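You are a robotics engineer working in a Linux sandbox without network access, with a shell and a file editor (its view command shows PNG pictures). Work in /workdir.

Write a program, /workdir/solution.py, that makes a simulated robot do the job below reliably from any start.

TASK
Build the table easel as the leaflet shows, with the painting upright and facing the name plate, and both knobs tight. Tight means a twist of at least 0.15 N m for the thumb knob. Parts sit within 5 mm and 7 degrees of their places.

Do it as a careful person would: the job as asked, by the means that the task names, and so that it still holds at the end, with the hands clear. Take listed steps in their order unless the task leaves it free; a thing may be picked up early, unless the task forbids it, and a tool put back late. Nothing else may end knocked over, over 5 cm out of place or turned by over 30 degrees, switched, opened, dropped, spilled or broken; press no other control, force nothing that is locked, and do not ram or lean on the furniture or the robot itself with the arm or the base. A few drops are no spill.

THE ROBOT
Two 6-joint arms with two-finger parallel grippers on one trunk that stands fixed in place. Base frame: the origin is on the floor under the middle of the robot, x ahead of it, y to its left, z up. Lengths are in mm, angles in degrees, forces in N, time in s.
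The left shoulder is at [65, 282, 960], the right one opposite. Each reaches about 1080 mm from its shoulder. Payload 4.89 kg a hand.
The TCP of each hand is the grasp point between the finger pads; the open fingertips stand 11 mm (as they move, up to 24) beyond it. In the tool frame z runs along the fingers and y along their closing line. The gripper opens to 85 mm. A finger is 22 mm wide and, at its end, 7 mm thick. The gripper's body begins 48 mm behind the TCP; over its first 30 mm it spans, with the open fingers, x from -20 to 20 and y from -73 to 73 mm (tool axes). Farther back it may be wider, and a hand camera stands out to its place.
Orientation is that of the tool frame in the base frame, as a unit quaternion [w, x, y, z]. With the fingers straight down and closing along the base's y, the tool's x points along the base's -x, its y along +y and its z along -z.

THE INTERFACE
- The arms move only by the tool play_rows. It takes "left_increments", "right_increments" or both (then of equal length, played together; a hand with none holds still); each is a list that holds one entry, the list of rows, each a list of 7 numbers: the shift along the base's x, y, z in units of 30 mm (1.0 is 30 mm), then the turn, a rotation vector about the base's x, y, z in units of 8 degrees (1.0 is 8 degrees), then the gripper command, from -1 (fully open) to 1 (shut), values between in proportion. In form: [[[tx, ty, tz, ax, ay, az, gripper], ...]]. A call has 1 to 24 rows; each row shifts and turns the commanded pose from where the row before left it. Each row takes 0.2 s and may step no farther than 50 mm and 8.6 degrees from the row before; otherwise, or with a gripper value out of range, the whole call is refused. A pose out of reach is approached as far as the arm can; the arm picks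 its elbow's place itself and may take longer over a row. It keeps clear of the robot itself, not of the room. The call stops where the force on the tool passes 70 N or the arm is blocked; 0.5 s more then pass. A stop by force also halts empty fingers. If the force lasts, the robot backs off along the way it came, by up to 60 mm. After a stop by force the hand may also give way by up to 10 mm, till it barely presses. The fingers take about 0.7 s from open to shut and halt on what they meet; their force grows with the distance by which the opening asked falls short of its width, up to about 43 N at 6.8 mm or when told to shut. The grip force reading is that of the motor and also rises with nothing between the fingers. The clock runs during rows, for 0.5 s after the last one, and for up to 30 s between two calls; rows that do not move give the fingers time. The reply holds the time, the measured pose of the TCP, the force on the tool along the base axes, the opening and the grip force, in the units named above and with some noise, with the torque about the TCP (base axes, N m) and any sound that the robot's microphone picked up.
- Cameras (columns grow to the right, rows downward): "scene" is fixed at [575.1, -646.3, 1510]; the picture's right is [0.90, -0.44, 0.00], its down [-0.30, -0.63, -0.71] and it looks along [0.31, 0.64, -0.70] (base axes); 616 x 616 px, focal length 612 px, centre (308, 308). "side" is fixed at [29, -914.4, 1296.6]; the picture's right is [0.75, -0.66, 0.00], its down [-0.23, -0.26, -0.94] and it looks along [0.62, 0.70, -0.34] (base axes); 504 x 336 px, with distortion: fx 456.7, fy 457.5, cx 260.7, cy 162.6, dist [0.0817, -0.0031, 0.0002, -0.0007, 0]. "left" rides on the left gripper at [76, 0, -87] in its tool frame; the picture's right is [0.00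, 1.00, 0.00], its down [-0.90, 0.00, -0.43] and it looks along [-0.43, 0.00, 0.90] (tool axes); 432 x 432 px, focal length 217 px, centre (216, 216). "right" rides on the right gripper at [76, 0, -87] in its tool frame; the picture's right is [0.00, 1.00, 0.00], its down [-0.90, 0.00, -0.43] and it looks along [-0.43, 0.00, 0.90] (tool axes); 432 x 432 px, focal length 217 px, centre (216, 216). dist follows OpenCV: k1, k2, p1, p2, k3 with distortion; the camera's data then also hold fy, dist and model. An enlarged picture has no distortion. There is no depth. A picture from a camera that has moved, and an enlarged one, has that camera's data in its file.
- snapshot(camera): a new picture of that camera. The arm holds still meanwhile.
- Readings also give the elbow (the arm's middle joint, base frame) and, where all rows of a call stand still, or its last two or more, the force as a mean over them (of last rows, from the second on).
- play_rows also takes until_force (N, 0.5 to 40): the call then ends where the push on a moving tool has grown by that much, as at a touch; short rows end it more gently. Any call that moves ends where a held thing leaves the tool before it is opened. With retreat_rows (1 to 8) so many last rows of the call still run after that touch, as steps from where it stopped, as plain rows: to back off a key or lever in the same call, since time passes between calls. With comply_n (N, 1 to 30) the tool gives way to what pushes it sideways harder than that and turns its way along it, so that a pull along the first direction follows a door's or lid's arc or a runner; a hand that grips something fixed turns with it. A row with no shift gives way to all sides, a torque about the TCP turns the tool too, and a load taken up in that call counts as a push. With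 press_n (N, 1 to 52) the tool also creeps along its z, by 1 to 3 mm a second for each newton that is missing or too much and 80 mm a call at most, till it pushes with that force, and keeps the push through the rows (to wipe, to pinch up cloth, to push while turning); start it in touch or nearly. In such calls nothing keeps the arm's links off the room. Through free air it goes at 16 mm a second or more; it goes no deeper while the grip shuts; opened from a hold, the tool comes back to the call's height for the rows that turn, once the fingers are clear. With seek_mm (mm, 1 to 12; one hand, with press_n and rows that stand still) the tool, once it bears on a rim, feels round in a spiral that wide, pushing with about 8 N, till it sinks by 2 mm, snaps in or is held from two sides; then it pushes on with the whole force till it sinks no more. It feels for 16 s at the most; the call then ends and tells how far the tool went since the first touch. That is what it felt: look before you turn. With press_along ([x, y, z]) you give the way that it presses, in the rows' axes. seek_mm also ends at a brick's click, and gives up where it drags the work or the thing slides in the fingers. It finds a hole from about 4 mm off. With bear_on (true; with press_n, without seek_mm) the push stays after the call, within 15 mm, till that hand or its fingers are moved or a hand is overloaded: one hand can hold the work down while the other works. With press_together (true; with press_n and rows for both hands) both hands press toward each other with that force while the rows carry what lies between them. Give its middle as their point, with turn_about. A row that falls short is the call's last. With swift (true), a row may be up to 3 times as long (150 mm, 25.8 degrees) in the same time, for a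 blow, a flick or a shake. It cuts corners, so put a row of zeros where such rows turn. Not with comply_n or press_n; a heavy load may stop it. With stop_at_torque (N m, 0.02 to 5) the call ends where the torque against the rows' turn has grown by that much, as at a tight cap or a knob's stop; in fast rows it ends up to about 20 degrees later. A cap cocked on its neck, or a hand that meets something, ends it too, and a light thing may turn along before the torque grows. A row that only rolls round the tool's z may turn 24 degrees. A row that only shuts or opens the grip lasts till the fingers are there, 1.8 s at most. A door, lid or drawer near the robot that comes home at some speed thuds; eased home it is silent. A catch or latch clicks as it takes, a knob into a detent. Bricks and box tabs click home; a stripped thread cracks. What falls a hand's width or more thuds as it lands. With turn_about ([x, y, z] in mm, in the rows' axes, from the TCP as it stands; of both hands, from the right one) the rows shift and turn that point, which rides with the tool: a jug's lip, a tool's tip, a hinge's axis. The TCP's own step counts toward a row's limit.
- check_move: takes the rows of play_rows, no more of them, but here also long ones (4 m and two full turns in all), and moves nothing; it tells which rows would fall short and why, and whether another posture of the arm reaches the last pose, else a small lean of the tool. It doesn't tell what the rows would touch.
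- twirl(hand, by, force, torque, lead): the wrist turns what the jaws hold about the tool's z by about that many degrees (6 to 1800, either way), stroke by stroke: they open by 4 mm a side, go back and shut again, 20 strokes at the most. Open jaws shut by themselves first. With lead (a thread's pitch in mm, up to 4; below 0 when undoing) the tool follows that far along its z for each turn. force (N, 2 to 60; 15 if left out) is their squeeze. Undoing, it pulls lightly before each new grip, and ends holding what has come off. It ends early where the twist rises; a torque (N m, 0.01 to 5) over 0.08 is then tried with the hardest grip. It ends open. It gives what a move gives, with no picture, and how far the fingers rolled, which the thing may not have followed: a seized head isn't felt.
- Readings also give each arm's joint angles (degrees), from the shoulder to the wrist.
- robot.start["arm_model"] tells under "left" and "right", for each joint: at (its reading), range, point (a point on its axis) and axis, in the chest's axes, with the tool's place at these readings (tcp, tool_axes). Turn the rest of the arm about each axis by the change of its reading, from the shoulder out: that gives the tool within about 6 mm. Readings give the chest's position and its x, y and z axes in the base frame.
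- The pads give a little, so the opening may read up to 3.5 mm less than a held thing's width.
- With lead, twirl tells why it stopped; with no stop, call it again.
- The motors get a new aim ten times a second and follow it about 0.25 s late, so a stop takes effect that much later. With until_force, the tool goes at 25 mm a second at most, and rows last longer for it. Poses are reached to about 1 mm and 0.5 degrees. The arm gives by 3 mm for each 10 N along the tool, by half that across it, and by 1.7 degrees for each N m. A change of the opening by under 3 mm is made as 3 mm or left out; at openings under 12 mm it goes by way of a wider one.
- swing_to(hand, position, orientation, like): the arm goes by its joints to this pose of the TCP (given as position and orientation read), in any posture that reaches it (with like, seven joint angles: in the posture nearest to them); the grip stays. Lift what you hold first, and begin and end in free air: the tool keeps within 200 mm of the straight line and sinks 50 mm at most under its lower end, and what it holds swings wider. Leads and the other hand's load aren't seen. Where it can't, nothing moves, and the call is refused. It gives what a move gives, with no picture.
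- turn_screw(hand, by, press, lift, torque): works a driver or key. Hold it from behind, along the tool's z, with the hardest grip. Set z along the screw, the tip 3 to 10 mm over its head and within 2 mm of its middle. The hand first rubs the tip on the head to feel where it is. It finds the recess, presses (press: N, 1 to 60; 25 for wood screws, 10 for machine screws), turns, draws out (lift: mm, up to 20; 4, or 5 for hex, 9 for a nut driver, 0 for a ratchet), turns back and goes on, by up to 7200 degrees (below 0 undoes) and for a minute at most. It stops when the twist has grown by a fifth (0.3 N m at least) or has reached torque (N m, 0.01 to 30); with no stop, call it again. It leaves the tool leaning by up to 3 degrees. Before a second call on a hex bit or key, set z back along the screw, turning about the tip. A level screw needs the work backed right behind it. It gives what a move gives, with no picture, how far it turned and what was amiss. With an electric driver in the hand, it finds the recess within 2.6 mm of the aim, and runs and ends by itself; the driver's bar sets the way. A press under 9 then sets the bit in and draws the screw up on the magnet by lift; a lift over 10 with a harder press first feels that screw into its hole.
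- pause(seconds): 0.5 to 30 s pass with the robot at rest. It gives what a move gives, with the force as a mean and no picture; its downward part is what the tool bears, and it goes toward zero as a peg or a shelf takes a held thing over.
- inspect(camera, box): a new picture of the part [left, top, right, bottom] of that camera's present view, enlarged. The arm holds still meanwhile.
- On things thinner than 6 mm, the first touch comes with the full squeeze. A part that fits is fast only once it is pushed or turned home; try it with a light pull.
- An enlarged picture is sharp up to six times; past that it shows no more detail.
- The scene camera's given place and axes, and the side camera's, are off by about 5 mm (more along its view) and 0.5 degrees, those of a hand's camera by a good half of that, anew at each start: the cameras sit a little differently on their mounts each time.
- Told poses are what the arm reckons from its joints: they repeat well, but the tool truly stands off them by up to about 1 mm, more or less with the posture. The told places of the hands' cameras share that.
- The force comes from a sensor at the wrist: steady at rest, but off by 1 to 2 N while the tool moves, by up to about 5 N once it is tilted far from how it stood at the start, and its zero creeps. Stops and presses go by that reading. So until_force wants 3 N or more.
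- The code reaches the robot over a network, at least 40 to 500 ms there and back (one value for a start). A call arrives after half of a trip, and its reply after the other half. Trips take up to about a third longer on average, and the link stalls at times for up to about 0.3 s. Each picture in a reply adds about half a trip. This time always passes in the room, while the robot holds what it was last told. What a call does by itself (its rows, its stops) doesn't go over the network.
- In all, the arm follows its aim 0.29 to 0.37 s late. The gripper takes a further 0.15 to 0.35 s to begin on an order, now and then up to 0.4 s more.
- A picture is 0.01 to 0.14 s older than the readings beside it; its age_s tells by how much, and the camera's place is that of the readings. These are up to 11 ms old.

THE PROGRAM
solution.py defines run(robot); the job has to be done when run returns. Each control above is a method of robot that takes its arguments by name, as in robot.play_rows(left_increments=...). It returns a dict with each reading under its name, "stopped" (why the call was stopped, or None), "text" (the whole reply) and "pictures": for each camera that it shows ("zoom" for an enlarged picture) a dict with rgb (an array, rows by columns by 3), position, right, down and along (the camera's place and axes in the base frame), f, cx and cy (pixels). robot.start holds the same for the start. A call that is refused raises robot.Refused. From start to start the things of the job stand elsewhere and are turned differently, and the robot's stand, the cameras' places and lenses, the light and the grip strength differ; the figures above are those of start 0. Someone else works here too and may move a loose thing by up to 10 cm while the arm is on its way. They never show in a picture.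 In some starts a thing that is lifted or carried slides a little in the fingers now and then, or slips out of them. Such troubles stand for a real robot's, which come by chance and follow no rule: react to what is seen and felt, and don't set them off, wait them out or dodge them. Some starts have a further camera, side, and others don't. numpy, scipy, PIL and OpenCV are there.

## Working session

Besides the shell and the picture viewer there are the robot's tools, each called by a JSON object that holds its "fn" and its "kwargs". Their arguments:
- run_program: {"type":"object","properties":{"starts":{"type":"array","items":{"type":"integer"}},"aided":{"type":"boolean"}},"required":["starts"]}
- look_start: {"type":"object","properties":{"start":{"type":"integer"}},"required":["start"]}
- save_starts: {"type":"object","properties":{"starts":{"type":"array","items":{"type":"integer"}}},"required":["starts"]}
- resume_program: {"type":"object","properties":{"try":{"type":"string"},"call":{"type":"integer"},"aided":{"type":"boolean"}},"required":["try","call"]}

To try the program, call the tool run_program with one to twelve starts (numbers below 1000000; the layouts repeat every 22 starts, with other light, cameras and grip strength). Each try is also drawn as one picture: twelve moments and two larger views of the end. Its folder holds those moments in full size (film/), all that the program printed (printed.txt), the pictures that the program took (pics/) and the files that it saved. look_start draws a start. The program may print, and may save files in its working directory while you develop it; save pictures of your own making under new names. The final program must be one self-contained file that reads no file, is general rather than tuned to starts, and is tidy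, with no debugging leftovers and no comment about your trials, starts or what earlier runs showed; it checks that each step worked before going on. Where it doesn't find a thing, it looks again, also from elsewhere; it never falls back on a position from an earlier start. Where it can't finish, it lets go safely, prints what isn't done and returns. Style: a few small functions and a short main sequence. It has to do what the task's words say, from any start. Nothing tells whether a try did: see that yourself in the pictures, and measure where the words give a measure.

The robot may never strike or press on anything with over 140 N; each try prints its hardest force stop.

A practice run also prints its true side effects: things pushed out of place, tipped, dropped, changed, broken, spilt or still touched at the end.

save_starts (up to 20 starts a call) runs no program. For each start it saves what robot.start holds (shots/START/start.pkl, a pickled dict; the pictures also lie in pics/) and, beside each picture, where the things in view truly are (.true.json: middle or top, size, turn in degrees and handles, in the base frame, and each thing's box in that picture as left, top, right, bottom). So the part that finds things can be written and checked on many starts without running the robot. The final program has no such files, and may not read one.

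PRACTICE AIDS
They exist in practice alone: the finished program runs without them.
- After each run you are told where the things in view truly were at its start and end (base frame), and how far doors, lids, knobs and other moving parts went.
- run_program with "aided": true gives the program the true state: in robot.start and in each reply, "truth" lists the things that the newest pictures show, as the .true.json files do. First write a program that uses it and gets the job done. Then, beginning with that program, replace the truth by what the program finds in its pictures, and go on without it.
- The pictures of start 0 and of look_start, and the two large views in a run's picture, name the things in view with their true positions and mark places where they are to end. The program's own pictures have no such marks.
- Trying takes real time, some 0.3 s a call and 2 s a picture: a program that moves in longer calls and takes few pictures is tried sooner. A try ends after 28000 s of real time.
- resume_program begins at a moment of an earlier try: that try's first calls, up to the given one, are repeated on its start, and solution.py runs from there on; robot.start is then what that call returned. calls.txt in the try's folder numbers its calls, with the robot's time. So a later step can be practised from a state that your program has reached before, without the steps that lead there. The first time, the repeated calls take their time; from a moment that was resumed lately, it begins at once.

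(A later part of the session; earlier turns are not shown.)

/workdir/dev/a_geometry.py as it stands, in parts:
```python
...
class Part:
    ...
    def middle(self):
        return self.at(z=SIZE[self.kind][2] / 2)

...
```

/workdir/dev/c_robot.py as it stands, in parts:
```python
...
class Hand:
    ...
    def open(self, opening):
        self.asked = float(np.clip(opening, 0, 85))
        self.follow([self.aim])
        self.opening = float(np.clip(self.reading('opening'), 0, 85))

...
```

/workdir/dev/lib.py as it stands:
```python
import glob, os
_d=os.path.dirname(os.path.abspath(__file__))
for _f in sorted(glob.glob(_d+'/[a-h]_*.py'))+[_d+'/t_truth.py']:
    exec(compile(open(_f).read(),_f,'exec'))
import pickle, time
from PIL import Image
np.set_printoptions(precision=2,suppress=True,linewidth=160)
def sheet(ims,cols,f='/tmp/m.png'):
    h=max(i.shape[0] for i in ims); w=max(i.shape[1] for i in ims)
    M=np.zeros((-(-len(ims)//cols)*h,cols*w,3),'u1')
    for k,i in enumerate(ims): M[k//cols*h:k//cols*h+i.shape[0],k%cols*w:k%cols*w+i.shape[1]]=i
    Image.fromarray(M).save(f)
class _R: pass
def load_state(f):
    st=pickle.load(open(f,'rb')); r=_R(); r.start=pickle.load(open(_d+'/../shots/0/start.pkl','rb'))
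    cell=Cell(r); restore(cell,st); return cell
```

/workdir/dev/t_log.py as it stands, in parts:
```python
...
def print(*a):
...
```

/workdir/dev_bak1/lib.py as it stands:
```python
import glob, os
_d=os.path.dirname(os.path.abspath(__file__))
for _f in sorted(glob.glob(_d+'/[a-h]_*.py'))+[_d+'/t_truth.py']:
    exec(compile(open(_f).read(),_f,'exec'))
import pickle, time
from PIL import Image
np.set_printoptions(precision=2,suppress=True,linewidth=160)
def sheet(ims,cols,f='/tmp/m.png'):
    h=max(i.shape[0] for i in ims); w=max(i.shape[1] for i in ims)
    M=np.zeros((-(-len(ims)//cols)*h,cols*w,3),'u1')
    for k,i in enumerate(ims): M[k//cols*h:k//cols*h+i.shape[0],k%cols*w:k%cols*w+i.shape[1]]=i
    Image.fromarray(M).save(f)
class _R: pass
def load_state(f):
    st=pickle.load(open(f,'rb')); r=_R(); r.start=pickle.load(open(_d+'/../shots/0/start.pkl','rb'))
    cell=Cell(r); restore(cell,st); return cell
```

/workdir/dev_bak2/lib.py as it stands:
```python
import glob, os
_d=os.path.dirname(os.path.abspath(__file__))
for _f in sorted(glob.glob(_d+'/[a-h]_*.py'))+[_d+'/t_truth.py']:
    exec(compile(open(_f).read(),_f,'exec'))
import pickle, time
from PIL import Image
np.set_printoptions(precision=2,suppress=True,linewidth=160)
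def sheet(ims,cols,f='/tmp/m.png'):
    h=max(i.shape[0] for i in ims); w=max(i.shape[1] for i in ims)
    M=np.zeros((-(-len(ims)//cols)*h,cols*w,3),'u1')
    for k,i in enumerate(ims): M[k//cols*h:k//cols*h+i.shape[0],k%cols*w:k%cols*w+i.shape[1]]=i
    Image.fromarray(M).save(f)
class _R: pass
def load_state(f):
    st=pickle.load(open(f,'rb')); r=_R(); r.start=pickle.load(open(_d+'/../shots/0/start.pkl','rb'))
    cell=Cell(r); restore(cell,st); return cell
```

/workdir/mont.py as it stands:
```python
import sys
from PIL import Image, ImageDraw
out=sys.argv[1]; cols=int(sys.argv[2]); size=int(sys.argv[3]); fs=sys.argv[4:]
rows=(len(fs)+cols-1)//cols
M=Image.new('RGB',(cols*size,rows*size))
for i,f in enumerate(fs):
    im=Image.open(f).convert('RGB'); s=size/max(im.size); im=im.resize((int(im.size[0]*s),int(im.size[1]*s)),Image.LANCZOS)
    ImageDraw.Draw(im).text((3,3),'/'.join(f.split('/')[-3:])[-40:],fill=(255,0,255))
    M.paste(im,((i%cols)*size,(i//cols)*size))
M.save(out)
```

```bash
cd /workdir; cat > brief.sh <<'E'
#!/bin/bash
# brief.sh RUN from-pattern to-pattern
sed -n "/$2/,/${3:-ZZZZ}/p" /workdir/runs/$1/log.txt | grep -v -e "off aim" -e "force on the tool changed" -e "== state lost" | sed 's/np.float64//g; s/  */ /g; s/moved \(\[[^]]*\]\) \[[^]]*\]/mv \1/; s/.size.: \[[^]]*\], //' | awk '/peck/{printf "%s%s", (p?" ":"  pecks "), $NF; p=1; next} {if(p)print ""; p=0; print}' | cut -c1-150
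E
./brief.sh 016_start7 "== state rail" "out of reach" | head -60; echo; ./brief.sh 016_start17 "== state rail" | head -50
```

```text
== state rail call 245 t 447.2
 pick knob right lean 0 at [ 676.08 -414.76 740.37] 2
 fit#48 [248] t=454 locate knob q=0.94 mv [ 0.05 -0.12 0.07] err [0.13 0.11 0.45] yaw -5.6/129.0 z[740.0, 760.0]
 fit#49 [254] t=466 sight_bearer post q=0.86 mv [-0.23 -1.05 0.08] err [ 0.35 -1.51 0.08] yaw 112.0/-68.0 z[746.0, 932.0]
 fit#50 [255] t=466 check_hold knob q=0.93 mv [ 0.18 -0.33 1.04] err [ 0.29 -0.94 0.37] yaw -68.0/67.0 z[954.0, 974.0]
  pecks 7.7 6.6 6.6 8.0 6.8 7.6
 fit#51 [277] t=495 sight_bearer post q=0.17 mv [ 2.84 4.95 -0.05] err [ -8.86 -0.54 -24.05] yaw 112.0/-67.0 z[769.0, 956.0]
 fit#52 [279] t=497 sight_bearer post q=0.31 mv [-2.03 5.14 -0.03] err [-0.69 2.65 -0.03] yaw 111.9/-68.0 z[746.0, 932.0]
Trying again: the knob 1 does not go in.
 fit#53 [281] t=501 check_hold knob q=0.54 mv [ 0.41 -0.12 2.33] err [ 0.22 -0.58 0.28] yaw -5.7/129.0 z[771.0, 795.0]
 stock [((3.7), 'rail'), ((2.6), 'bar'), ((2.4), 'post 1'), ((2.2), 'post 2')] 16 table [ 577.5 -555. 1022.78 695. ]
 pick knob right lean 0 at [ 674.44 -414.94 740.34] -2
 fit#55 [305] t=555 locate knob q=0.96 mv [ 0.53 -0.31 0.09] err [-0.03 -0.26 0.43] yaw -5.4/129.0 z[740.0, 760.0]
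 fit#56 [311] t=566 sight_bearer post q=0.79 mv [-2.74 0.38 0.03] err [-2.07 -0.57 0.03] yaw -67.2/-68.0 z[746.0, 932.0]
 fit#57 [312] t=566 check_hold knob q=0.84 mv [-0.11 0.4 1.28] err [-0.03 -1.65 0.22] yaw -67.6/67.0 z[954.0, 975.0]
  pecks 7.2 6.8 6.8 7.7 7.1 7.8
 fit#58 [334] t=595 sight_bearer post q=0.47 mv [ 1.59 5.58 -0.03] err [-1.69 3.94 -0.03] yaw -67.2/-67.0 z[746.0, 932.0]
 fit#59 [335] t=595 check_hold knob q=0.32 mv [ 0.49 -1.39 -1. ] err [ 0.59 -1.59 -1.33] yaw -67.1/66.0 z[948.0, 979.0]
  pecks 6.6 9.1 9.0 8.9 8.4 8.5 7.4 6.4 5.6 5.1
 [367] stop: the grip shut on nothing F [0.3, -0.4, 1.4] M [0.03, 0.01, -0.01] op 0.0
 twirl 250.0 2 the grip shut on nothing 669.5 [820.4, -30.6, 955.9]
 [367] heard: ['heard: thud']
Trying again: the knob did not screw on.
 stock [((4.0), 'rail'), ((3.7), 'bar'), ((3.4), 'painting'), ((2.8), 'post 2')] 16 table [ 577.5 -555. 1022.65 695. ]
 pick knob right lean 0 at [ 812.23 -251.32 740.84] 2
 fit#61 [387] t=717 locate knob q=0.99 mv [ 0.38 -0.24 0.04] err [-0.38 -0.58 0.88] yaw 1.8/-73.0 z[740.0, 760.0]
 fit#62 [393] t=729 sight_bearer post q=0.79 mv [-1.96 2.34 0.04] err [-2.83 0.51 0.04] yaw -68.3/-68.0 z[746.0, 932.0]
 fit#63 [394] t=729 check_hold knob q=0.97 mv [ 0.17 -0.38 0.15] err [ 0.2 -1.35 0.36] yaw -68.3/-143.0 z[953.0, 973.0]
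  pecks 7.7 8.0 6.2
 twirl 970.0 6 None 808.9 [819.2, -37.6, 957.0]
 twirl 900.0 6 None 873.3 [819.8, -38.0, 955.9]
 [407] stop: the twist at the wrist rose to the torque asked for F [0.8, -0.5, 0.2] M [0.06, 0.09, -0.04] op 38.8
 twirl 323.0 4 the twist at the wrist rose to the torque asked for 911.8 [818.9, -38.3, 955.0]
 fit#64 [411] t=916 locate knob q=0.81 mv [ 3.66 -3.31 0.09] err [-0.19 -1.74 0.09] yaw -45.0/-178.0 z[924.0, 944.0]
== state knob 1 call 411 t 916.1
 pick knob right lean 0 at [ 812.22 -251.33 740.84] 2
 fit#65 [413] t=920 locate knob q=0.09 mv [ 5.78 -1.6 0. ] err [-141.98 -154.95 0.84] yaw -0.3/149.0 z[740.0, 760.0]
 fit#66 [415] t=922 locate knob q=0.09 mv [3.76 0.04 0. ] err [-144. -153.31 0.84] yaw 2.9/149.0 z[740.0, 760.0]
Trying again: the knob is not where it was.
 stock [((4.7), 'knob 1'), ((3.6), 'bar'), ((3.4), 'rail'), ((3.3), 'post 1')] 16 table [ 577.5 -555. 1022.82 695. ]
Trying again: the knob 2 is out of reach.

== state rail call 195 t 411.6
 pick knob right lean 0 at [801.72 -34.14 740.73] 1
 fit#41 [197] t=415 locate knob q=0.95 mv [1.1 0.32 0.07] err [-0.16 1.17 0.8 ] yaw -7.6/-143.0 z[740.0, 760.0]
 fit#42 [203] t=427 sight_bearer post q=0.71 mv [-0.85 -0.81 0.04] err [0.64 1.31 0.04] yaw -129.1/-129.0 z[746.0, 932.0]
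 fit#43 [204] t=427 check_hold knob q=0.91 mv [-0.07 -0.14 0.45] err [-0.18 0.93 0.83] yaw 21.2/-114.0 z[953.0, 973.0]
  pecks 8.4 8.3 8.2 6.4
 twirl 1080.0 7 None 512.1 [655.7, -34.9, 955.8]
 twirl 900.0 6 None 575.9 [655.8, -35.5, 953.9]
 [220] stop: the twist at the wrist rose to the torque asked for F [-0.2, 0.3, -0.6] M [-0.01, -0.02, 0.0] op 39.1
 twirl 203.0 4 the twist at the wrist rose to the torque asked for 610.4 [655.8, -35.6, 953.6]
 fit#44 [224] t=616 locate knob q=0.89 mv [-0.71 -1.67 0.1 ] err [-0.08 0.66 0.1 ] yaw 13.0/-152.0 z[924.0, 944.0]
== state knob 1 call 224 t 616.0
 pick knob left lean 0 at [801.73 -34.14 740.74] 1
 fit#45 [227] t=626 locate knob q=0.12 mv [-2.37 -4.06 -0. ] err [ 144.37 -2.21 -183.27] yaw 2.2/-152.0 z[924.0, 944.0]
 fit#46 [229] t=628 locate knob q=0.06 mv [-2.82 -2.76 -0.01] err [ 143.93 -0.91 -183.27] yaw 0.9/-152.0 z[924.0, 944.0]
Trying again: the knob is not where it was.
 stock [((2.5), 'knob 1'), ((2.0), 'painting'), ((1.9), 'post 1'), ((1.9), 'crest')] 16 table [ 577.5 -605. 1000. 645. ]
 pick knob right lean 0 at [ 801.76 -385.69 740.22] 0
 fit#48 [249] t=682 locate knob q=0.97 mv [-0.17 -0.49 0.08] err [-0.39 0.81 0.3 ] yaw 10.7/57.0 z[740.0, 760.0]
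 fit#49 [255] t=696 sight_bearer post q=0.36 mv [-5.68 0.96 -0.05] err [-5.79 0.89 -0.05] yaw -128.5/-129.0 z[746.0, 932.0]
 fit#50 [257] t=699 sight_bearer post q=0.50 mv [-4.25 -0.79 -0.16] err [-4.75 0.21 -0.16] yaw -130.4/-129.0 z[746.0, 932.0]
 fit#51 [258] t=699 check_hold knob q=0.92 mv [0.16 0.21 0.26] err [0.15 0.63 0.77] yaw 51.9/97.0 z[954.0, 974.0]
  pecks 8.6 8.4 8.2 7.8 8.1 7.4 7.8 7.2
 [284] stop: the grip shut on nothing F [-0.3, 0.4, 0.1] M [-0.04, -0.05, 0.0] op 0.0
 twirl 350.0 3 the grip shut on nothing 772.2 [759.0, 100.9, 960.7]
 [284] heard: ['heard: thud']
Trying again: the knob did not screw on.
 TILTED {'name': 'thumb knob', 'centre': [632.0, 330.0, 753.0], 'yaw': 40.0, 'tilt': 90, 'foot_top_z': [736.0, 770.0]}
 stock [((4.2), 'knob 2'), ((3.0), 'knob 1'), ((2.8), 'rail'), ((2.7), 'painting')] 16 table [ 577.5 -605. 1000. 645. ]
 pick knob left lean 0 at [629.83 331.49 739.77] -2
 fit#53 [306] t=832 locate knob q=0.26 mv [0.34 0.04 0. ] err [-1.83 1.52 -3.23] yaw 0.0/40.0 z[736.0, 770.0]
 fit#54 [308] t=835 locate knob q=0.24 mv [ 1.1 -0.24 -0.01] err [-1.07 1.24 -3.24] yaw -1.0/40.0 z[736.0, 770.0]
Trying again: the knob is not where it was.
 TILTED {'name': 'thumb knob', 'centre': [632.0, 330.0, 753.0], 'yaw': 40.0, 'tilt': 90, 'foot_top_z': [736.0, 770.0]}
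 stock [((3.6), 'knob 1'), ((3.0), 'rail'), ((2.9), 'painting'), ((2.7), 'post 1')] 15 table [ 577.5 -605. 1000. 645. ]
Not done: knob 2, crest, plate (not found: knob 2).
```

```bash
cd /workdir/runs; python ../mont.py /tmp/m.png 3 500 016_start6/f058* 016_start6/f062* 016_start6/f063*
```

```text
(no output)
```

View /tmp/m.png

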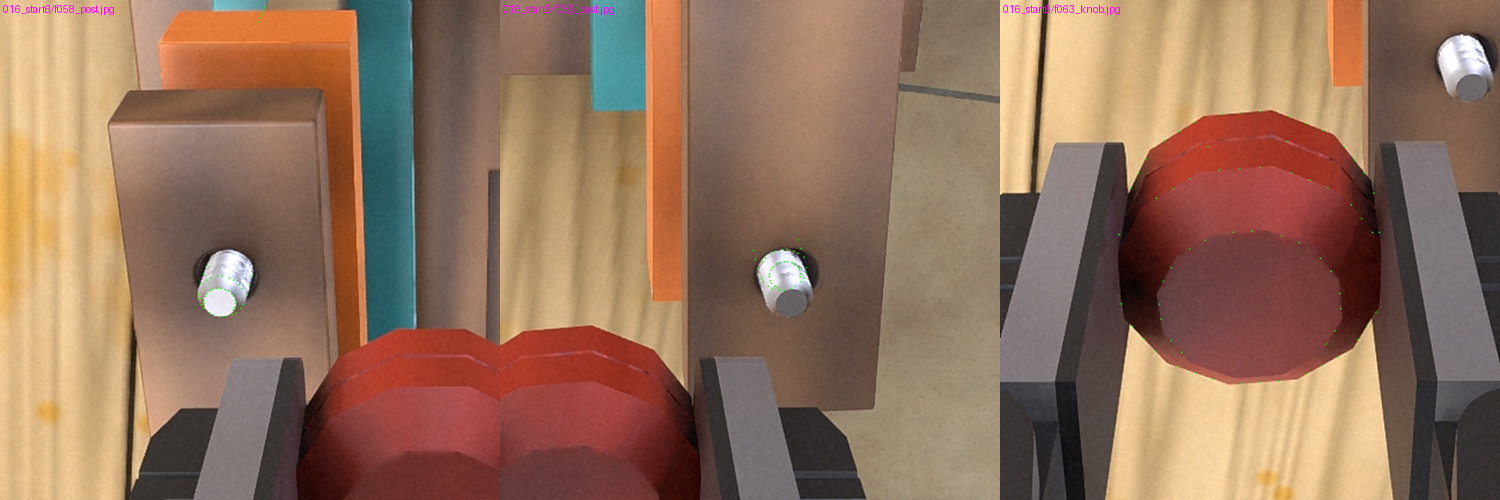

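```bash
cd /workdir; ./brief.sh 016_start9 "== state site" "Trying" | head -50; echo; ./brief.sh 016_start15 "== state painting"; echo;  ./brief.sh 016_start5 "== state bar" "== state rail"; ./brief.sh 016_start5 "== state crest" "is not where"; echo; ./brief.sh 016_start69 "== state knob 1"
```

```text
== state site call 37 t 91.6
 pick post left lean 0 at [847.86 209.89 746.23] -107
 fit#6 [39] t=95 locate post q=0.92 mv [ 1.04 -0.4 0.1 ] err [ 0.12 -0.35 0.33] yaw -106.6/-107.0 z[746.0, 932.0]
 fit#7 [46] t=104 sight_bearer base q=0.86 mv [ 0.5 -0.93 -1.07] err [-0.43 -0.42 -1.13] yaw 120.3/120.0 z[740.0, 770.0]
 fit#8 [47] t=104 check_hold post q=0.89 mv [-0.01 1.05 0.14] err [-0.7 0.35 0.59] yaw -149.6/-149.0 z[792.0, 978.0]
  pecks 1.8
 fit#9 [55] t=115 locate post q=0.94 mv [-0.03 0.25 0.15] err [ 0.21 0.03 -1.23] yaw -149.8/-150.0 z[746.0, 932.0]
== state post 1 call 55 t 114.7
 pick post left lean 15 at [879.28 315.3 746.27] -107
 fit#10 [57] t=118 locate post q=0.88 mv [ 2.11 -0.72 0.09] err [ 0.33 -0.15 0.35] yaw -106.8/-107.0 z[746.0, 932.0]
 fit#11 [64] t=129 sight_bearer base q=0.96 mv [-0.26 -0.02 -0.81] err [-0.69 -0.43 -1.94] yaw 120.2/120.0 z[740.0, 770.0]
 fit#12 [65] t=129 check_hold post q=0.77 mv [-1.93 2.74 -2.12] err [-0.73 0.6 4.39] yaw -149.7/-150.0 z[785.0, 971.0]
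  pecks 29.4 29.4 29.3 29.3 29.0
 fit#13 [85] t=150 sight_bearer base q=0.93 mv [ 0.8 0.37 -0.33] err [ 0.06 -0.04 -2.27] yaw 120.4/120.0 z[740.0, 770.0]
 fit#14 [86] t=150 check_hold post q=0.76 mv [-0.54 0.35 -0.45] err [-0.33 0.07 3.66] yaw -149.7/-150.0 z[786.0, 972.0]
  pecks 28.6 28.8 5.0 4.8 4.8 5.0 5.0 4.8 4.8 4.8 4.9
 fit#15 [124] t=208 sight_bearer base q=0.86 mv [-0.3 0.34 -0.54] err [-0.23 0.3 -2.81] yaw 120.6/120.0 z[740.0, 770.0]
 fit#16 [125] t=208 check_hold post q=0.88 mv [ 0.89 -0.33 -2.9 ] err [-1.05 -0.11 0.24] yaw -149.7/-150.0 z[787.0, 973.0]
  pecks 2.3
 fit#17 [133] t=219 locate post q=0.85 mv [ 1.4 -1.9 0.16] err [ 0.79 -1.83 -2.14] yaw -149.5/-150.0 z[746.0, 932.0]
== state post 2 call 133 t 218.8
 pick collar left lean 35 at [907.83 116.35 740.44] 5
 fit#18 [135] t=223 locate collar q=0.80 mv [-1.27 -0.04 -0.19] err [-1.48 0.3 0.25] yaw 6.3/-84.0 z[740.0, 760.0]
 fit#19 [141] t=233 sight_bearer post q=0.73 mv [-0.58 1.48 0.12] err [-0.36 0.23 0.12] yaw -149.8/-150.0 z[746.0, 932.0]
 fit#20 [142] t=233 check_hold collar q=0.63 mv [ 1.11 -1.9 -0.43] err [-0.02 -1.23 -0.64] yaw -60.0/-150.0 z[954.0, 974.0]
  pecks -0.4
 fit#21 [151] t=253 locate collar q=0.74 mv [-0.84 -0.08 -0.11] err [-1.16 0.19 -0.11] yaw -60.1/-150.0 z[770.0, 790.0]
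== state collar 1 call 151 t 253.4
 pick collar left lean 20 at [939.92 36.64 740.23] 76
 fit#22 [153] t=258 locate collar q=0.75 mv [-0.31 -0.13 -0.11] err [-0.41 0.49 0.12] yaw 74.5/-105.0 z[740.0, 760.0]
 fit#23 [159] t=266 check_hold collar q=0.70 mv [ 1.54 -0.01 -0.85] err [ 0.73 0.38 -0.61] yaw 90.0/-90.0 z[769.0, 789.0]
 pick collar left lean 35 at [875. 100. 740.] 90
 fit#24 [165] t=274 locate collar q=0.83 mv [-1.55 -0.42 -0.17] err [-0.55 -0.42 -0.17] yaw 90.0/-90.0 z[740.0, 760.0]
 fit#25 [171] t=284 sight_bearer post q=0.79 mv [-1.75 1.52 0.09] err [-1.1 -0.22 0.09] yaw -149.5/-150.0 z[746.0, 932.0]
 fit#26 [172] t=284 check_hold collar q=0.74 mv [ 1.51 0.91 -1.67] err [-0.14 0.35 0.08] yaw 120.2/-60.0 z[952.0, 973.0]
  pecks -0.6
 fit#27 [181] t=304 locate collar q=0.76 mv [-0.97 -0.52 -0.05] err [-1.12 0.25 -0.05] yaw 120.5/-60.0 z[770.0, 790.0]
== state collar 2 call 181 t 303.7
 pick ledge left lean 0 at [650. 200. 740.] 90
 fit#28 [184] t=311 locate ledge q=0.99 mv [-0.97 0.65 -0.06] err [-0.97 -0.34 -0.06] yaw 90.0/90.0 z[740.0, 758.0]
 fit#29 [190] t=322 sight_bearer post q=0.87 mv [ 0.69 -0.15 0.34] err [ 0.19 -0.09 0.34] yaw -150.1/-150.0 z[746.0, 932.0]
 fit#30 [192] t=324 sight_bearer post q=0.90 mv [-0.1 0.29 0.29] err [-0.05 -0.21 0.29] yaw -149.9/-150.0 z[746.0, 932.0]
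 fit#31 [193] t=324 check_hold ledge q=0.98 mv [-0.34 0.61 -3.73] err [-0.02 0.24 -0.21] yaw 120.2/120.0 z[947.0, 974.0]
  pecks -0.3
 fit#32 [202] t=344 locate ledge q=0.99 mv [ 0.65 -1.31 -0.08] err [ 0.22 0.65 -0.08] yaw 120.2/120.0 z[790.0, 808.0]
== state ledge call 202 t 343.5
 pick painting right lean 0 at [ 876.26 -258.65 746.21] -86
 fit#33 [205] t=352 locate painting q=0.98 mv [ 2.38 0.27 -0.01] err [1.51 0.63 0.2 ] yaw -86.0/-86.0 z[746.0, 836.0]
 fit#34 [213] t=368 sight_bearer ledge q=0.90 mv [-0.27 1.3 0.04] err [-0.05 1.98 -0.04] yaw 120.2/120.0 z[790.0, 808.0]
 fit#35 [214] t=368 check_hold painting q=0.99 mv [-0.17 0.41 0.77] err [-0.48 0.74 0.66] yaw 120.4/121.0 z[830.0, 920.0]

== state painting call 145 t 319.1
 pick bar left lean 0 at [679.33 222.8 740.22] 55
 fit#30 [149] t=329 locate bar q=1.00 mv [-1.2 -0.92 0.02] err [-0.9 -0.13 0.24] yaw 55.0/55.0 z[740.0, 756.0]
 [154] stop: stopped in row 8 (left hand): the held thing left the tool; the comman F [-0.5, 0.2, -0.3] M [-0.06, -0.06, -0.02] op 0.0
 [154] heard: ['heard: thud']
Trying again: the bar slipped out of the fingers.
 TILTED {'name': 'clamp bar', 'centre': [766.0, 112.0, 772.0], 'yaw': 16.0, 'tilt': 98, 'foot_top_z': [740.0, 805.0]}
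 stock [((1.3), 'post 2'), ((1.3), 'collar 2'), ((1.2), 'ledge'), ((0.9), 'painting')] 15 table [ 577.5 -700. 1016.45 547.5 ]
Not done: bar, rail, knob 1, knob 2, crest, plate (not found: bar).

== state bar call 175 t 347.7
 pick rail left lean 0 at [ 676.24 -199.12 740.37] 112
 fit#36 [177] t=351 locate rail q=0.85 mv [-0.12 0.02 -0.09] err [-0.82 -0.07 0.29] yaw 111.8/112.0 z[740.0, 752.0]
 [181] stop: stopped in row 4 (left hand): the held thing left the tool; the comman F [-0.6, 0.3, -1.0] M [-0.04, -0.06, 0.0] op 0.0
Trying again: the rail slipped out of the fingers.
 stock [((2.1), 'bar'), ((1.8), 'crest'), ((1.7), 'post 1'), ((1.6), 'painting')] 16 table [ 577.5 -555. 1010.11 697.5 ]
 pick rail left lean 0 at [ 676.87 -198.62 740.58] 112
 fit#38 [202] t=412 locate rail q=0.79 mv [ 0.19 0.04 -0.07] err [-0.86 0.44 0.51] yaw 112.3/112.0 z[740.0, 752.0]
 fit#39 [208] t=422 sight_bearer post q=0.84 mv [ 0.36 -0.24 0.4 ] err [-0.37 0.44 0.39] yaw -62.4/-152.0 z[746.0, 932.0]
 fit#40 [210] t=424 sight_bearer post q=0.75 mv [0.72 0.77 0.19] err [-0.16 1.2 0.19] yaw -62.3/-62.0 z[746.0, 932.0]
 fit#41 [211] t=424 check_hold rail q=0.82 mv [ 0.07 0.03 -0.59] err [-0.09 0.75 -0.11] yaw 118.1/118.0 z[952.0, 966.0]
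  pecks 0.1
 fit#42 [219] t=436 locate rail q=0.70 mv [-0.17 0.12 0.01] err [-0.41 0.74 0.01] yaw 118.5/118.0 z[912.0, 924.0]
== state rail call 219 t 435.7
== state crest call 298 t 881.2
 pick plate right lean 22 at [ 817.62 -237.02 748.01] -77
 fit#57 [301] t=889 locate plate q=0.89 mv [ 0.34 -0.3 -0.06] err [-0.23 0.66 -0.05] yaw -76.9/-77.0 z[748.0, 782.0]
 [306] stop: stopped in row 5 (right hand): the held thing left the tool; the comma F [-0.6, -1.7, 0.3] M [0.27, -0.06, 0.08] op 30.0
Trying again: the plate slipped out of the fingers.
 TILTED {'name': 'stamped name plate', 'centre': [814.0, -220.0, 772.0], 'yaw': -76.0, 'tilt': 11, 'foot_top_z': [748.0, 795.0]}
 stock [((18.8), 'plate'), ((2.5), 'crest'), ((2.2), 'rail'), ((2.1), 'knob 2')] 16 table [ 577.5 -555. 1010.51 697.5 ]
 pick plate right lean 22 at [ 817.88 -237.04 748.13] -77
 fit#59 [326] t=952 locate plate q=0.29 mv [-2.23 -3.99 -0.01] err [ 1.45 -21.06 -6.88] yaw -76.4/-76.0 z[748.0, 795.0]
 fit#60 [328] t=954 locate plate q=0.31 mv [-2.74 -4.41 -0.02] err [ 0.93 -21.48 -6.88] yaw -76.5/-76.0 z[748.0, 795.0]
Trying again: the plate is not where it was.

== state knob 1 call 222 t 567.5
 pick knob right lean 0 at [ 968.46 -284.43 740.08] 1
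 fit#45 [224] t=572 locate knob q=0.79 mv [0.33 0.48 0.14] err [-0.21 0.06 0.22] yaw -8.0/154.0 z[740.0, 760.0]
 fit#46 [231] t=586 sight_bearer post q=0.69 mv [-1.65 0.25 0.04] err [-2.17 -1.54 0.04] yaw 103.5/-77.0 z[746.0, 932.0]
 fit#47 [232] t=586 check_hold knob q=0.94 mv [ 0.01 -0.02 -0.83] err [ 0.63 -1.98 1.1 ] yaw 102.3/-93.0 z[952.0, 972.0]
  pecks 9.9 7.4
 twirl 1120.0 7 None 663.6 [687.7, 126.4, 957.6]
 twirl 900.0 6 None 728.1 [687.9, 126.8, 956.1]
 [242] stop: the twist at the wrist rose to the torque asked for F [0.4, -0.1, 0.0] M [-0.02, 0.05, -0.01] op 40.0
 twirl 126.0 3 the twist at the wrist rose to the torque asked for 754.3 [688.1, 127.1, 957.2]
 fit#48 [247] t=765 locate knob q=0.25 mv [0.85 0.49 0. ] err [-3.35 -2.06 0. ] yaw 101.9/-127.0 z[924.0, 944.0]
 fit#49 [249] t=767 locate knob q=0.30 mv [1.24 0.9 0.01] err [-2.96 -1.65 0.01] yaw 97.9/-127.0 z[924.0, 944.0]
Trying again: the knob 2 is not in its seat.
 stock [((1.2), 'knob 1'), ((1.2), 'bar'), ((1.1), 'plate'), ((0.9), 'crest')] 15 table [ 552.5 -562.5 1047.18 697.5 ]
Not done: knob 2, crest, plate (not found: knob 2).
```

```bash
cd /workdir; sed -n '1,/== state site/p' runs/016_start11/log.txt | sed 's/np.float64//g; s/  */ /g'| cut -c1-170; echo; sed -n '1,45p' runs/016_start67/log.txt | sed 's/np.float64//g; s/  */ /g' | grep -v "rest 2" | cut -c1-170 | tail -24
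```

```text
 stock [((2.2), 'post 2'), ((2.0), 'post 1'), ((1.6), 'plate'), ((1.5), 'panel block')] 16 table [ 577.5 -555. 1032.48 695. ]
 drag base [903.34 98.06 740.44] 124 -> [740. -60.] 34
 fit#2 [17] t=63 locate base q=0.79 moved [ 0.2 -0.56 -0.34] [-0.09 0.39 -0.1 ] err [-0.43 -1.47 0.1 ] yaw 123.8/124.0 z[740.0, 770.0]
 [21] stop: stopped in row 12 (left hand): the held thing left the tool; the comma F [0.3, 1.7, 0.9] M [-0.03, -0.06, -0.01] op 0.0
Trying again: the left hand stopped in row 12 (left hand): the held thing left the tool; the commanded pose is now the measured one.
== state lost3 call 26 t 81.2
 stock [((2.0), 'post 2'), ((1.9), 'post 1'), ((1.7), 'plate'), ((1.7), 'ledge')] 16 table [ 577.5 -555. 1032.39 695. ]
 drag base [880.12 66. 740.42] 112 -> [720. -80.] 22
 fit#4 [42] t=142 locate base q=0.82 moved [-0.36 -0.21 -0.33] [-0.04 0.36 -0.15] err [-1.21 -1.21 0.09] yaw 111.8/112.0 z[740.0, 770.0]
 [44] off aim [-0.1 0.56 0.08] [-0.04 -0.18 0.37] rest 1 {'until_force': 8} F [0.6, 1.3, 1.0]
 [46] stop: stopped in row 13 (left hand): the held thing left the tool; the comma F [-0.9, -0.5, 2.1] M [-0.04, 0.03, 0.0] op 0.0
Trying again: the left hand stopped in row 13 (left hand): the held thing left the tool; the commanded pose is now the measured one.
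== state lost5 call 51 t 160.9
 stock [((2.1), 'post 2'), ((2.1), 'post 1'), ((1.7), 'plate'), ((1.6), 'painting')] 16 table [ 575. -555. 1032.31 695. ]
 pick knob right lean 0 at [710.22 35.31 740.42] 0
 fit#6 [66] t=216 locate knob q=0.98 moved [-0.21 -0.01 0. ] [ 0.01 -0. -11.52] err [-1. -0.71 0.43] yaw -11.7/-177.0 z[740.0, 760.0]
 [67] off aim [-0.29 -0.1 -0.46] [ 0.09 -0.53 -0.11] rest 1 {} F [-0.3, -0.5, 0.4]
 [68] off aim [-0.29 0. -0.46] [ 0.09 -0.53 -0.11] rest 1 {'until_force': 8} F [0.7, 0.5, -0.4]
 [71] off aim [-0.6 0. -0.14] [ 0.23 -0.41 -0.39] rest 1 {} F [0.3, -1.1, -0.9]
 fit#7 [73] t=228 check_hold knob q=0.92 moved [0.13 0.11 0.07] [ 0.07 0.03 -0.12] err [-0.65 -0.07 0.08] yaw -0.3/-165.0 z[770.0, 790.0]
 [75] stop: stopped in row 7 (right hand): the force on the tool changed by as muc F [0.7, 0.1, 1.4] M [0.0, 0.07, 0.02] op 25.9
 drag base [850.54 22.1 740.33] 96 -> [780. 0.] 51
 fit#8 [79] t=239 locate base q=0.80 moved [-1.25 0.5 -0.19] [ 0.19 0.21 -0.05] err [-1.72 -0.44 0.14] yaw 95.6/96.0 z[740.0, 770.0]
 [80] off aim [0.36 0.11 0.09] [-0.52 -0.15 0.05] rest 1 {} F [2.2, 0.9, -0.3]
 [81] off aim [ 0.26 0.11 -0.41] [-0.52 -0.15 0.05] rest 1 {'until_force': 8} F [1.6, 0.8, 0.0]
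 fit#9 [87] t=256 locate base q=0.87 moved [-0.48 0.42 -0.14] [ 0.07 -0. 0.1 ] err [-1.48 0.4 -0.14] yaw 50.7/51.0 z[740.0, 770.0]
== state site call 87 t 255.5

== state lost7 call 52 t 119.8
 stock [((3.8), 'post 2'), ((3.5), 'post 1'), ((2.8), 'rail'), ((2.6), 'crest')] 16 table [ 575. -505. 1000. 697.5]
 drag base [862.77 180.2 740.23] 178 -> [720. 140.] 133
 fit#8 [68] t=178 locate base q=0.64 moved [-3.3 -0.25 -0.19] [0.08 0.15 0.19] err [-3.68 -0.04 0.04] yaw 178.1/178.0 z[740.0, 770.0]
 [69] off aim [-1.41 0.12 -0.27] [-0.22 -0.16 -0.19] rest 1 {} F [-0.1, -0.1, 2.7]
Trying again: the fingers missed the base.
== state lost9 call 78 t 195.3
 stock [((3.5), 'post 2'), ((3.5), 'post 1'), ((2.4), 'crest'), ((1.8), 'painting')] 16 table [ 575. -505. 1000. 697.5]
 drag base [862.82 180.1 740.26] 178 -> [720. 140.] 133
 fit#10 [95] t=255 locate base q=0.65 moved [-2.96 0.08 -0.18] [0.07 0.16 0.14] err [-4.29 0.19 0.08] yaw 178.1/178.0 z[740.0, 770.0]
Trying again: the fingers missed the base.
== state lost11 call 105 t 271.8
 stock [((3.7), 'post 2'), ((3.5), 'post 1'), ((2.4), 'crest'), ((1.6), 'base')] 16 table [ 575. -505. 1000. 697.5]
 drag base [862.81 178.66 740.49] 177 -> [720. 140.] 132
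 fit#12 [121] t=325 locate base q=0.63 moved [-3.05 -0.1 -0.15] [0.03 0.12 0.25] err [-4.41 0.57 0.35] yaw 177.5/177.0 z[740.0, 770.0]
Trying again: the fingers missed the base.
== state lost13 call 131 t 342.1
 stock [((3.8), 'post 2'), ((3.5), 'post 1'), ((2.5), 'crest'), ((1.7), 'painting')] 16 table [ 575. -505. 1000. 697.5]
 drag base [862.79 177.46 740.32] 177 -> [720. 140.] 132
 fit#14 [147] t=392 locate base q=0.66 moved [-2.56 0.08 -0.18] [0.05 0.17 0.3 ] err [-3.93 0.57 0.14] yaw 177.0/177.0 z[740.0, 770.0]
Trying again: the fingers missed the base.
== state lost15 call 157 t 409.4
 stock [((3.9), 'post 1'), ((3.5), 'post 2'), ((2.8), 'rail'), ((2.4), 'crest')] 16 table [ 575. -505. 1000. 697.5]
Not done: post 1, post 2, collar 1, collar 2, ledge, painting, bar, rail, knob 1, knob 2, crest, plate (the same step went wrong five times).
```

```bash
cd /workdir; sed -n '/fit#35/,/Trying/p' runs/016_start9/log.txt | sed 's/np.float64//g; s/  */ /g' | cut -c1-170 | head -40; cd runs;  python ../mont.py /tmp/m.png 3 500 016_start67/f008* 016_start9/f012* 016_start9/f031* 016_start9/f036* 016_start9/f038* 016_start9/f039*
```

```text
 fit#35 [214] t=368 check_hold painting q=0.99 moved [-0.17 0.41 0.77] [ 0.47 0.21 -0.11] err [-0.48 0.74 0.66] yaw 120.4/121.0 z[830.0, 920.0]
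 [218] stop: stopped in row 6 (right hand): the force on the tool changed by as muc F [0.5, 0.6, 0.9] M [-0.08, 0.05, 0.01] op 6.1
 peck [0. 0.] above seat 0.7
 [221] off aim [-0.35 0.23 -0.06] [-0.41 -0.03 0.28] rest 2 {} F [0.3, 0.0, -0.1]
 fit#36 [222] t=381 locate painting q=0.97 moved [-0.85 1.02 0.04] [ 0.02 -0.05 0.22] err [0.06 0.97 0.04] yaw 120.5/121.0 z[796.0, 886.0]
== state painting call 222 t 380.6
 pick bar left lean 0 at [730.1 327.49 740.5 ] 119
 [224] off aim [-0.09 -1.59 -0.78] [-0. 0.14 -0.21] rest 2 {} F [0.0, 0.1, 0.5]
 fit#37 [226] t=389 locate bar q=0.99 moved [ 0.14 -0.25 -0.07] [ 0.07 0.04 -0.06] err [-0.84 0.18 0.43] yaw 118.7/-61.0 z[740.0, 756.0]
 fit#38 [232] t=399 sight_bearer post q=0.27 moved [ 1.95 -0.13 -0.08] [0.49 0.38 0.07] err [ 1.68 0.89 -0.08] yaw -150.0/-150.0 z[746.0, 932.0]
 fit#39 [234] t=402 sight_bearer post q=0.41 moved [ 2.34 -2.62 0.04] [ 0.34 -0.11 -0.17] err [ 1.28 -1.37 0.04] yaw -150.2/-150.0 z[746.0, 932.0]
 fit#40 [236] t=403 sight_bearer post q=0.39 moved [-0.48 -4.12 0.06] [ 0.16 0.16 -0.01] err [-1.1 -2.58 0.06] yaw -150.1/-150.0 z[746.0, 932.0]
Trying again: the bar does not go in.
```

View /tmp/m.png

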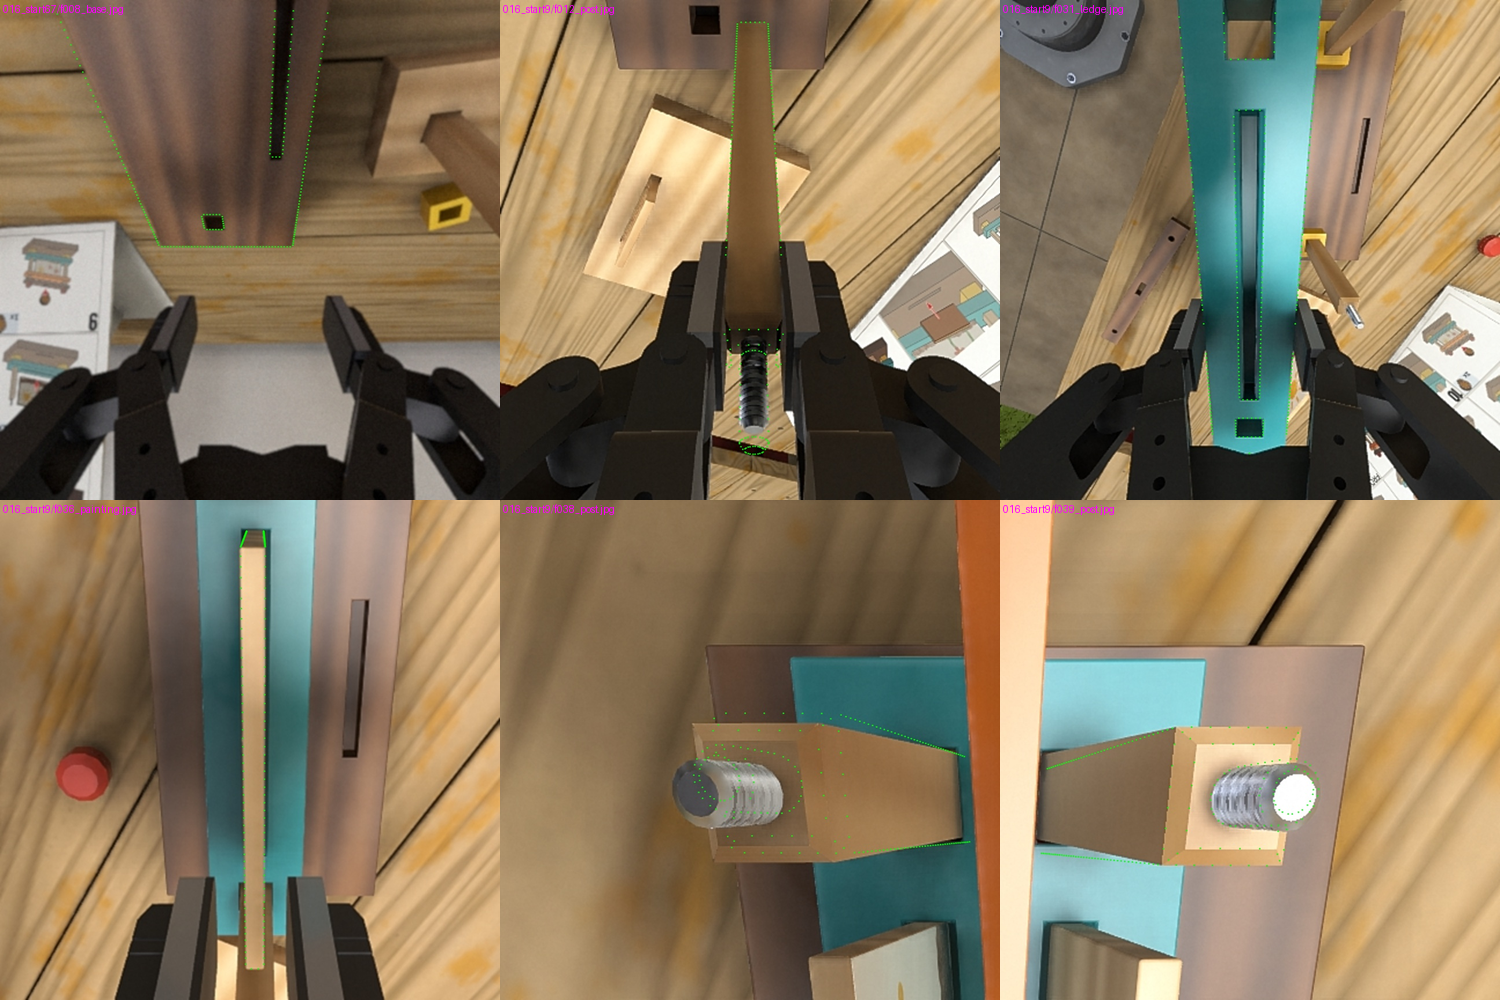

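```bash
cd /workdir/dev; cat > o_stats.py <<'E'
from lib import *
import glob,sys,collections
def load(pattern):
    for f in sorted(glob.glob(f'../runs/{pattern}/fits.pkl')):
        for d in pickle.load(open(f,'rb')):
            d['run']=f.split('/')[2]; yield d
def err(d,T):
    t=d['truth']
    return Part(d['kind'],T).middle()-t['centre'] if t else np.full(3,np.nan)
if __name__=='__main__':
    G=collections.defaultdict(list)
    for d in load(sys.argv[1]):
        if d['truth'] and norm(err(d,d['before']))<14 and (d['truth'].get('tilt') or 0)<10:
            G[d['caller'],d['kind']].append((d['q'],norm(err(d,d['after'])[:2]),abs(err(d,d['after'])[2])))
    for k in sorted(G):
        a=np.array(G[k]); print('%-13s %-9s n=%3d q'%(*k,len(a)),np.percentile(a[:,0],(0,10,50)),'xy',np.percentile(a[:,1],(50,90,100)),'z',np.percentile(a[:,2],(50,90,100)))
E
python o_stats.py '016_*'; grep -h -A0 "peck" ../runs/016_start{10,11,66,84,5,69}/log.txt | wc -l; for s in 10 11 66 84 5 69 6 7 17; do echo -n "$s: "; awk '/  pick/{printf " | %s", substr($2,1,4)} /peck/{printf " %s", $NF}' ../runs/016_start$s/log.txt | cut -c1-330; echo; done
```

```text
check_hold    bar       n= 15 q [0.72 0.91 0.95] xy [0.44 1.58 1.72] z [0.53 1.42 3.44]
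check_hold    collar    n= 24 q [0.5  0.54 0.67] xy [0.9  1.77 2.33] z [0.54 0.94 1.2 ]
check_hold    crest     n=  5 q [0.62 0.62 0.73] xy [0.8  1.13 1.27] z [0.58 0.9  0.95]
check_hold    knob      n= 23 q [0.54 0.7  0.91] xy [1.12 1.77 2.49] z [0.42 0.96 1.33]
check_hold    ledge     n= 19 q [0.9  0.92 0.98] xy [0.95 2.11 2.26] z [0.42 0.79 0.92]
check_hold    painting  n= 14 q [0.76 0.89 0.94] xy [1.26 2.21 3.46] z [1.11 3.71 4.61]
check_hold    plate     n=  5 q [0.92 0.94 0.96] xy [1.63 3.19 3.25] z [0.68 1.26 1.48]
check_hold    post      n= 26 q [0.71 0.77 0.87] xy [0.76 1.14 1.23] z [ 0.61  4.02 14.11]
check_hold    rail      n= 12 q [0.79 0.82 0.89] xy [0.94 2.03 2.37] z [0.44 1.03 1.33]
locate        bar       n= 26 q [0.88 0.9  0.98] xy [0.83 1.08 1.59] z [0.18 0.86 1.34]
locate        base      n= 31 q [0.63 0.66 0.83] xy [1.01 3.68 4.45] z [0.13 0.76 1.13]
locate        collar    n= 47 q [0.57 0.67 0.8 ] xy [0.92 2.   3.29] z [0.11 0.44 0.88]
locate        crest     n= 10 q [0.58 0.58 0.66] xy [1.02 1.34 1.7 ] z [0.4  0.64 0.78]
locate        knob      n= 38 q [0.25 0.78 0.95] xy [0.74 1.56 3.93] z [0.11 0.55 0.88]
locate        ledge     n= 32 q [0.84 0.88 0.98] xy [0.77 1.71 2.28] z [0.14 0.52 1.05]
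locate        painting  n= 22 q [0.79 0.91 0.97] xy [1.31 2.22 2.45] z [0.12 0.75 1.27]
locate        plate     n=  9 q [0.73 0.76 0.87] xy [1.26 2.36 2.83] z [0.48 1.02 1.25]
locate        post      n= 44 q [0.73 0.82 0.9 ] xy [0.72 1.83 3.1 ] z [0.5  1.49 2.14]
locate        rail      n= 20 q [0.7  0.78 0.84] xy [0.94 1.87 2.06] z [0.16 0.61 0.99]
sight_bearer  base      n= 31 q [0.65 0.73 0.88] xy [0.81 1.9  2.89] z [0.95 2.   2.81]
sight_bearer  ledge     n= 14 q [0.84 0.9  0.94] xy [1.5  1.96 1.98] z [0.26 0.72 1.07]
sight_bearer  post      n=123 q [0.21 0.5  0.82] xy [1.03 2.7  5.86] z [0.17 0.44 0.86]
sight_bearer  rail      n=  5 q [0.76 0.78 0.89] xy [0.62 1.02 1.02] z [0.29 0.64 0.67]
191
10:  | ledg | post 2.5 | post 1.3 | coll -0.2 | coll 141.2 141.1 -0.5 | ledg 0.1 | pain -0.1 | bar 4.9 3.4 | rail -0.0 | knob 8.5 6.4 | knob 7.9 6.0 | cres 0.9 | plat -0.0

11:  | knob | post 0.7 | post 0.9 | coll -0.5 | coll 141.1 -0.7 | ledg -0.3 | pain -0.5 | bar 0.2 | rail -0.6 | knob 7.6 5.7 | knob 7.3 5.4 | cres -0.1 | plat -0.8

66:  | ledg | post 2.5 | post 2.2 | coll -0.4 | coll | coll -0.5 | ledg 0.1 | pain 1.3 | bar 2.5 | rail 0.0 | knob 8.4 6.3 | knob | knob 8.0 6.1 | cres 0.6 | plat 10.7 10.6 10.9 10.8 11.0 10.7 0.7

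84:  | post 1.4 | post 1.6 | coll -0.2 | coll 140.8 -0.7 | ledg -1.1 | pain -0.1 | bar 0.3 | rail -1.2 | knob 6.9 5.0 | knob 7.0 5.2 | cres 0.6 | plat 9.9 -0.0

5:  | ledg | post 1.5 | post 1.3 | coll -0.1 | coll -0.2 | ledg -0.1 | pain 1.8 | bar 0.8 | rail | rail 0.1 | knob 8.5 6.4 | knob | knob 7.8 6.2 | cres 0.6 | plat | plat | plat | plat | plat

69:  | post 0.6 | post 0.7 | coll -0.1 | coll -0.2 | ledg 0.3 | pain 12.2 11.5 11.7 2.5 | bar 0.4 | rail -0.1 | knob 8.7 6.7 | knob 9.9 7.4

6:  | ledg | post 34.5 30.6 30.4 6.4 6.5 29.4 29.4 5.5 5.3 5.5 5.3 5.4 5.3 5.3 5.4 5.1 2.0 | post 1.0 | coll | coll 0.3 | coll -0.3 | ledg -0.3 | pain 3.9 3.8 3.7 12.7 8.9 9.4 9.4 9.5 9.3 9.5 9.6 9.5 9.6 9.5 9.4 9.6 0.8 | bar 0.2 | rail 8.8 8.8 8.7 8.8 8.6 3.9 4.0 4.0 3.9 4.1 3.9 23.9 3.9 4.1 15.3 3.6 12.7 13.3 2.8 | knob 7.7 5.6 |

7:  | ledg | post 0.9 | post 0.3 | coll -0.1 | coll -0.2 | ledg 0.6 | pain 16.7 15.4 12.3 10.6 10.2 2.5 | bar 7.2 5.1 35.8 35.5 27.3 1.6 | rail 1.2 | knob 7.7 6.6 6.6 8.0 6.8 7.6 | knob 7.2 6.8 6.8 7.7 7.1 7.8 6.6 9.1 9.0 8.9 8.4 8.5 7.4 6.4 5.6 5.1 | knob 7.7 8.0 6.2 | knob

17:  | ledg | post 1.6 | post 0.3 | coll 0.4 | coll -0.0 | ledg 0.4 | pain 0.5 | bar 0.7 | rail 10.8 11.2 -0.3 | knob 8.4 8.3 8.2 6.4 | knob | knob 8.6 8.4 8.2 7.8 8.1 7.4 7.8 7.2 | knob
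```

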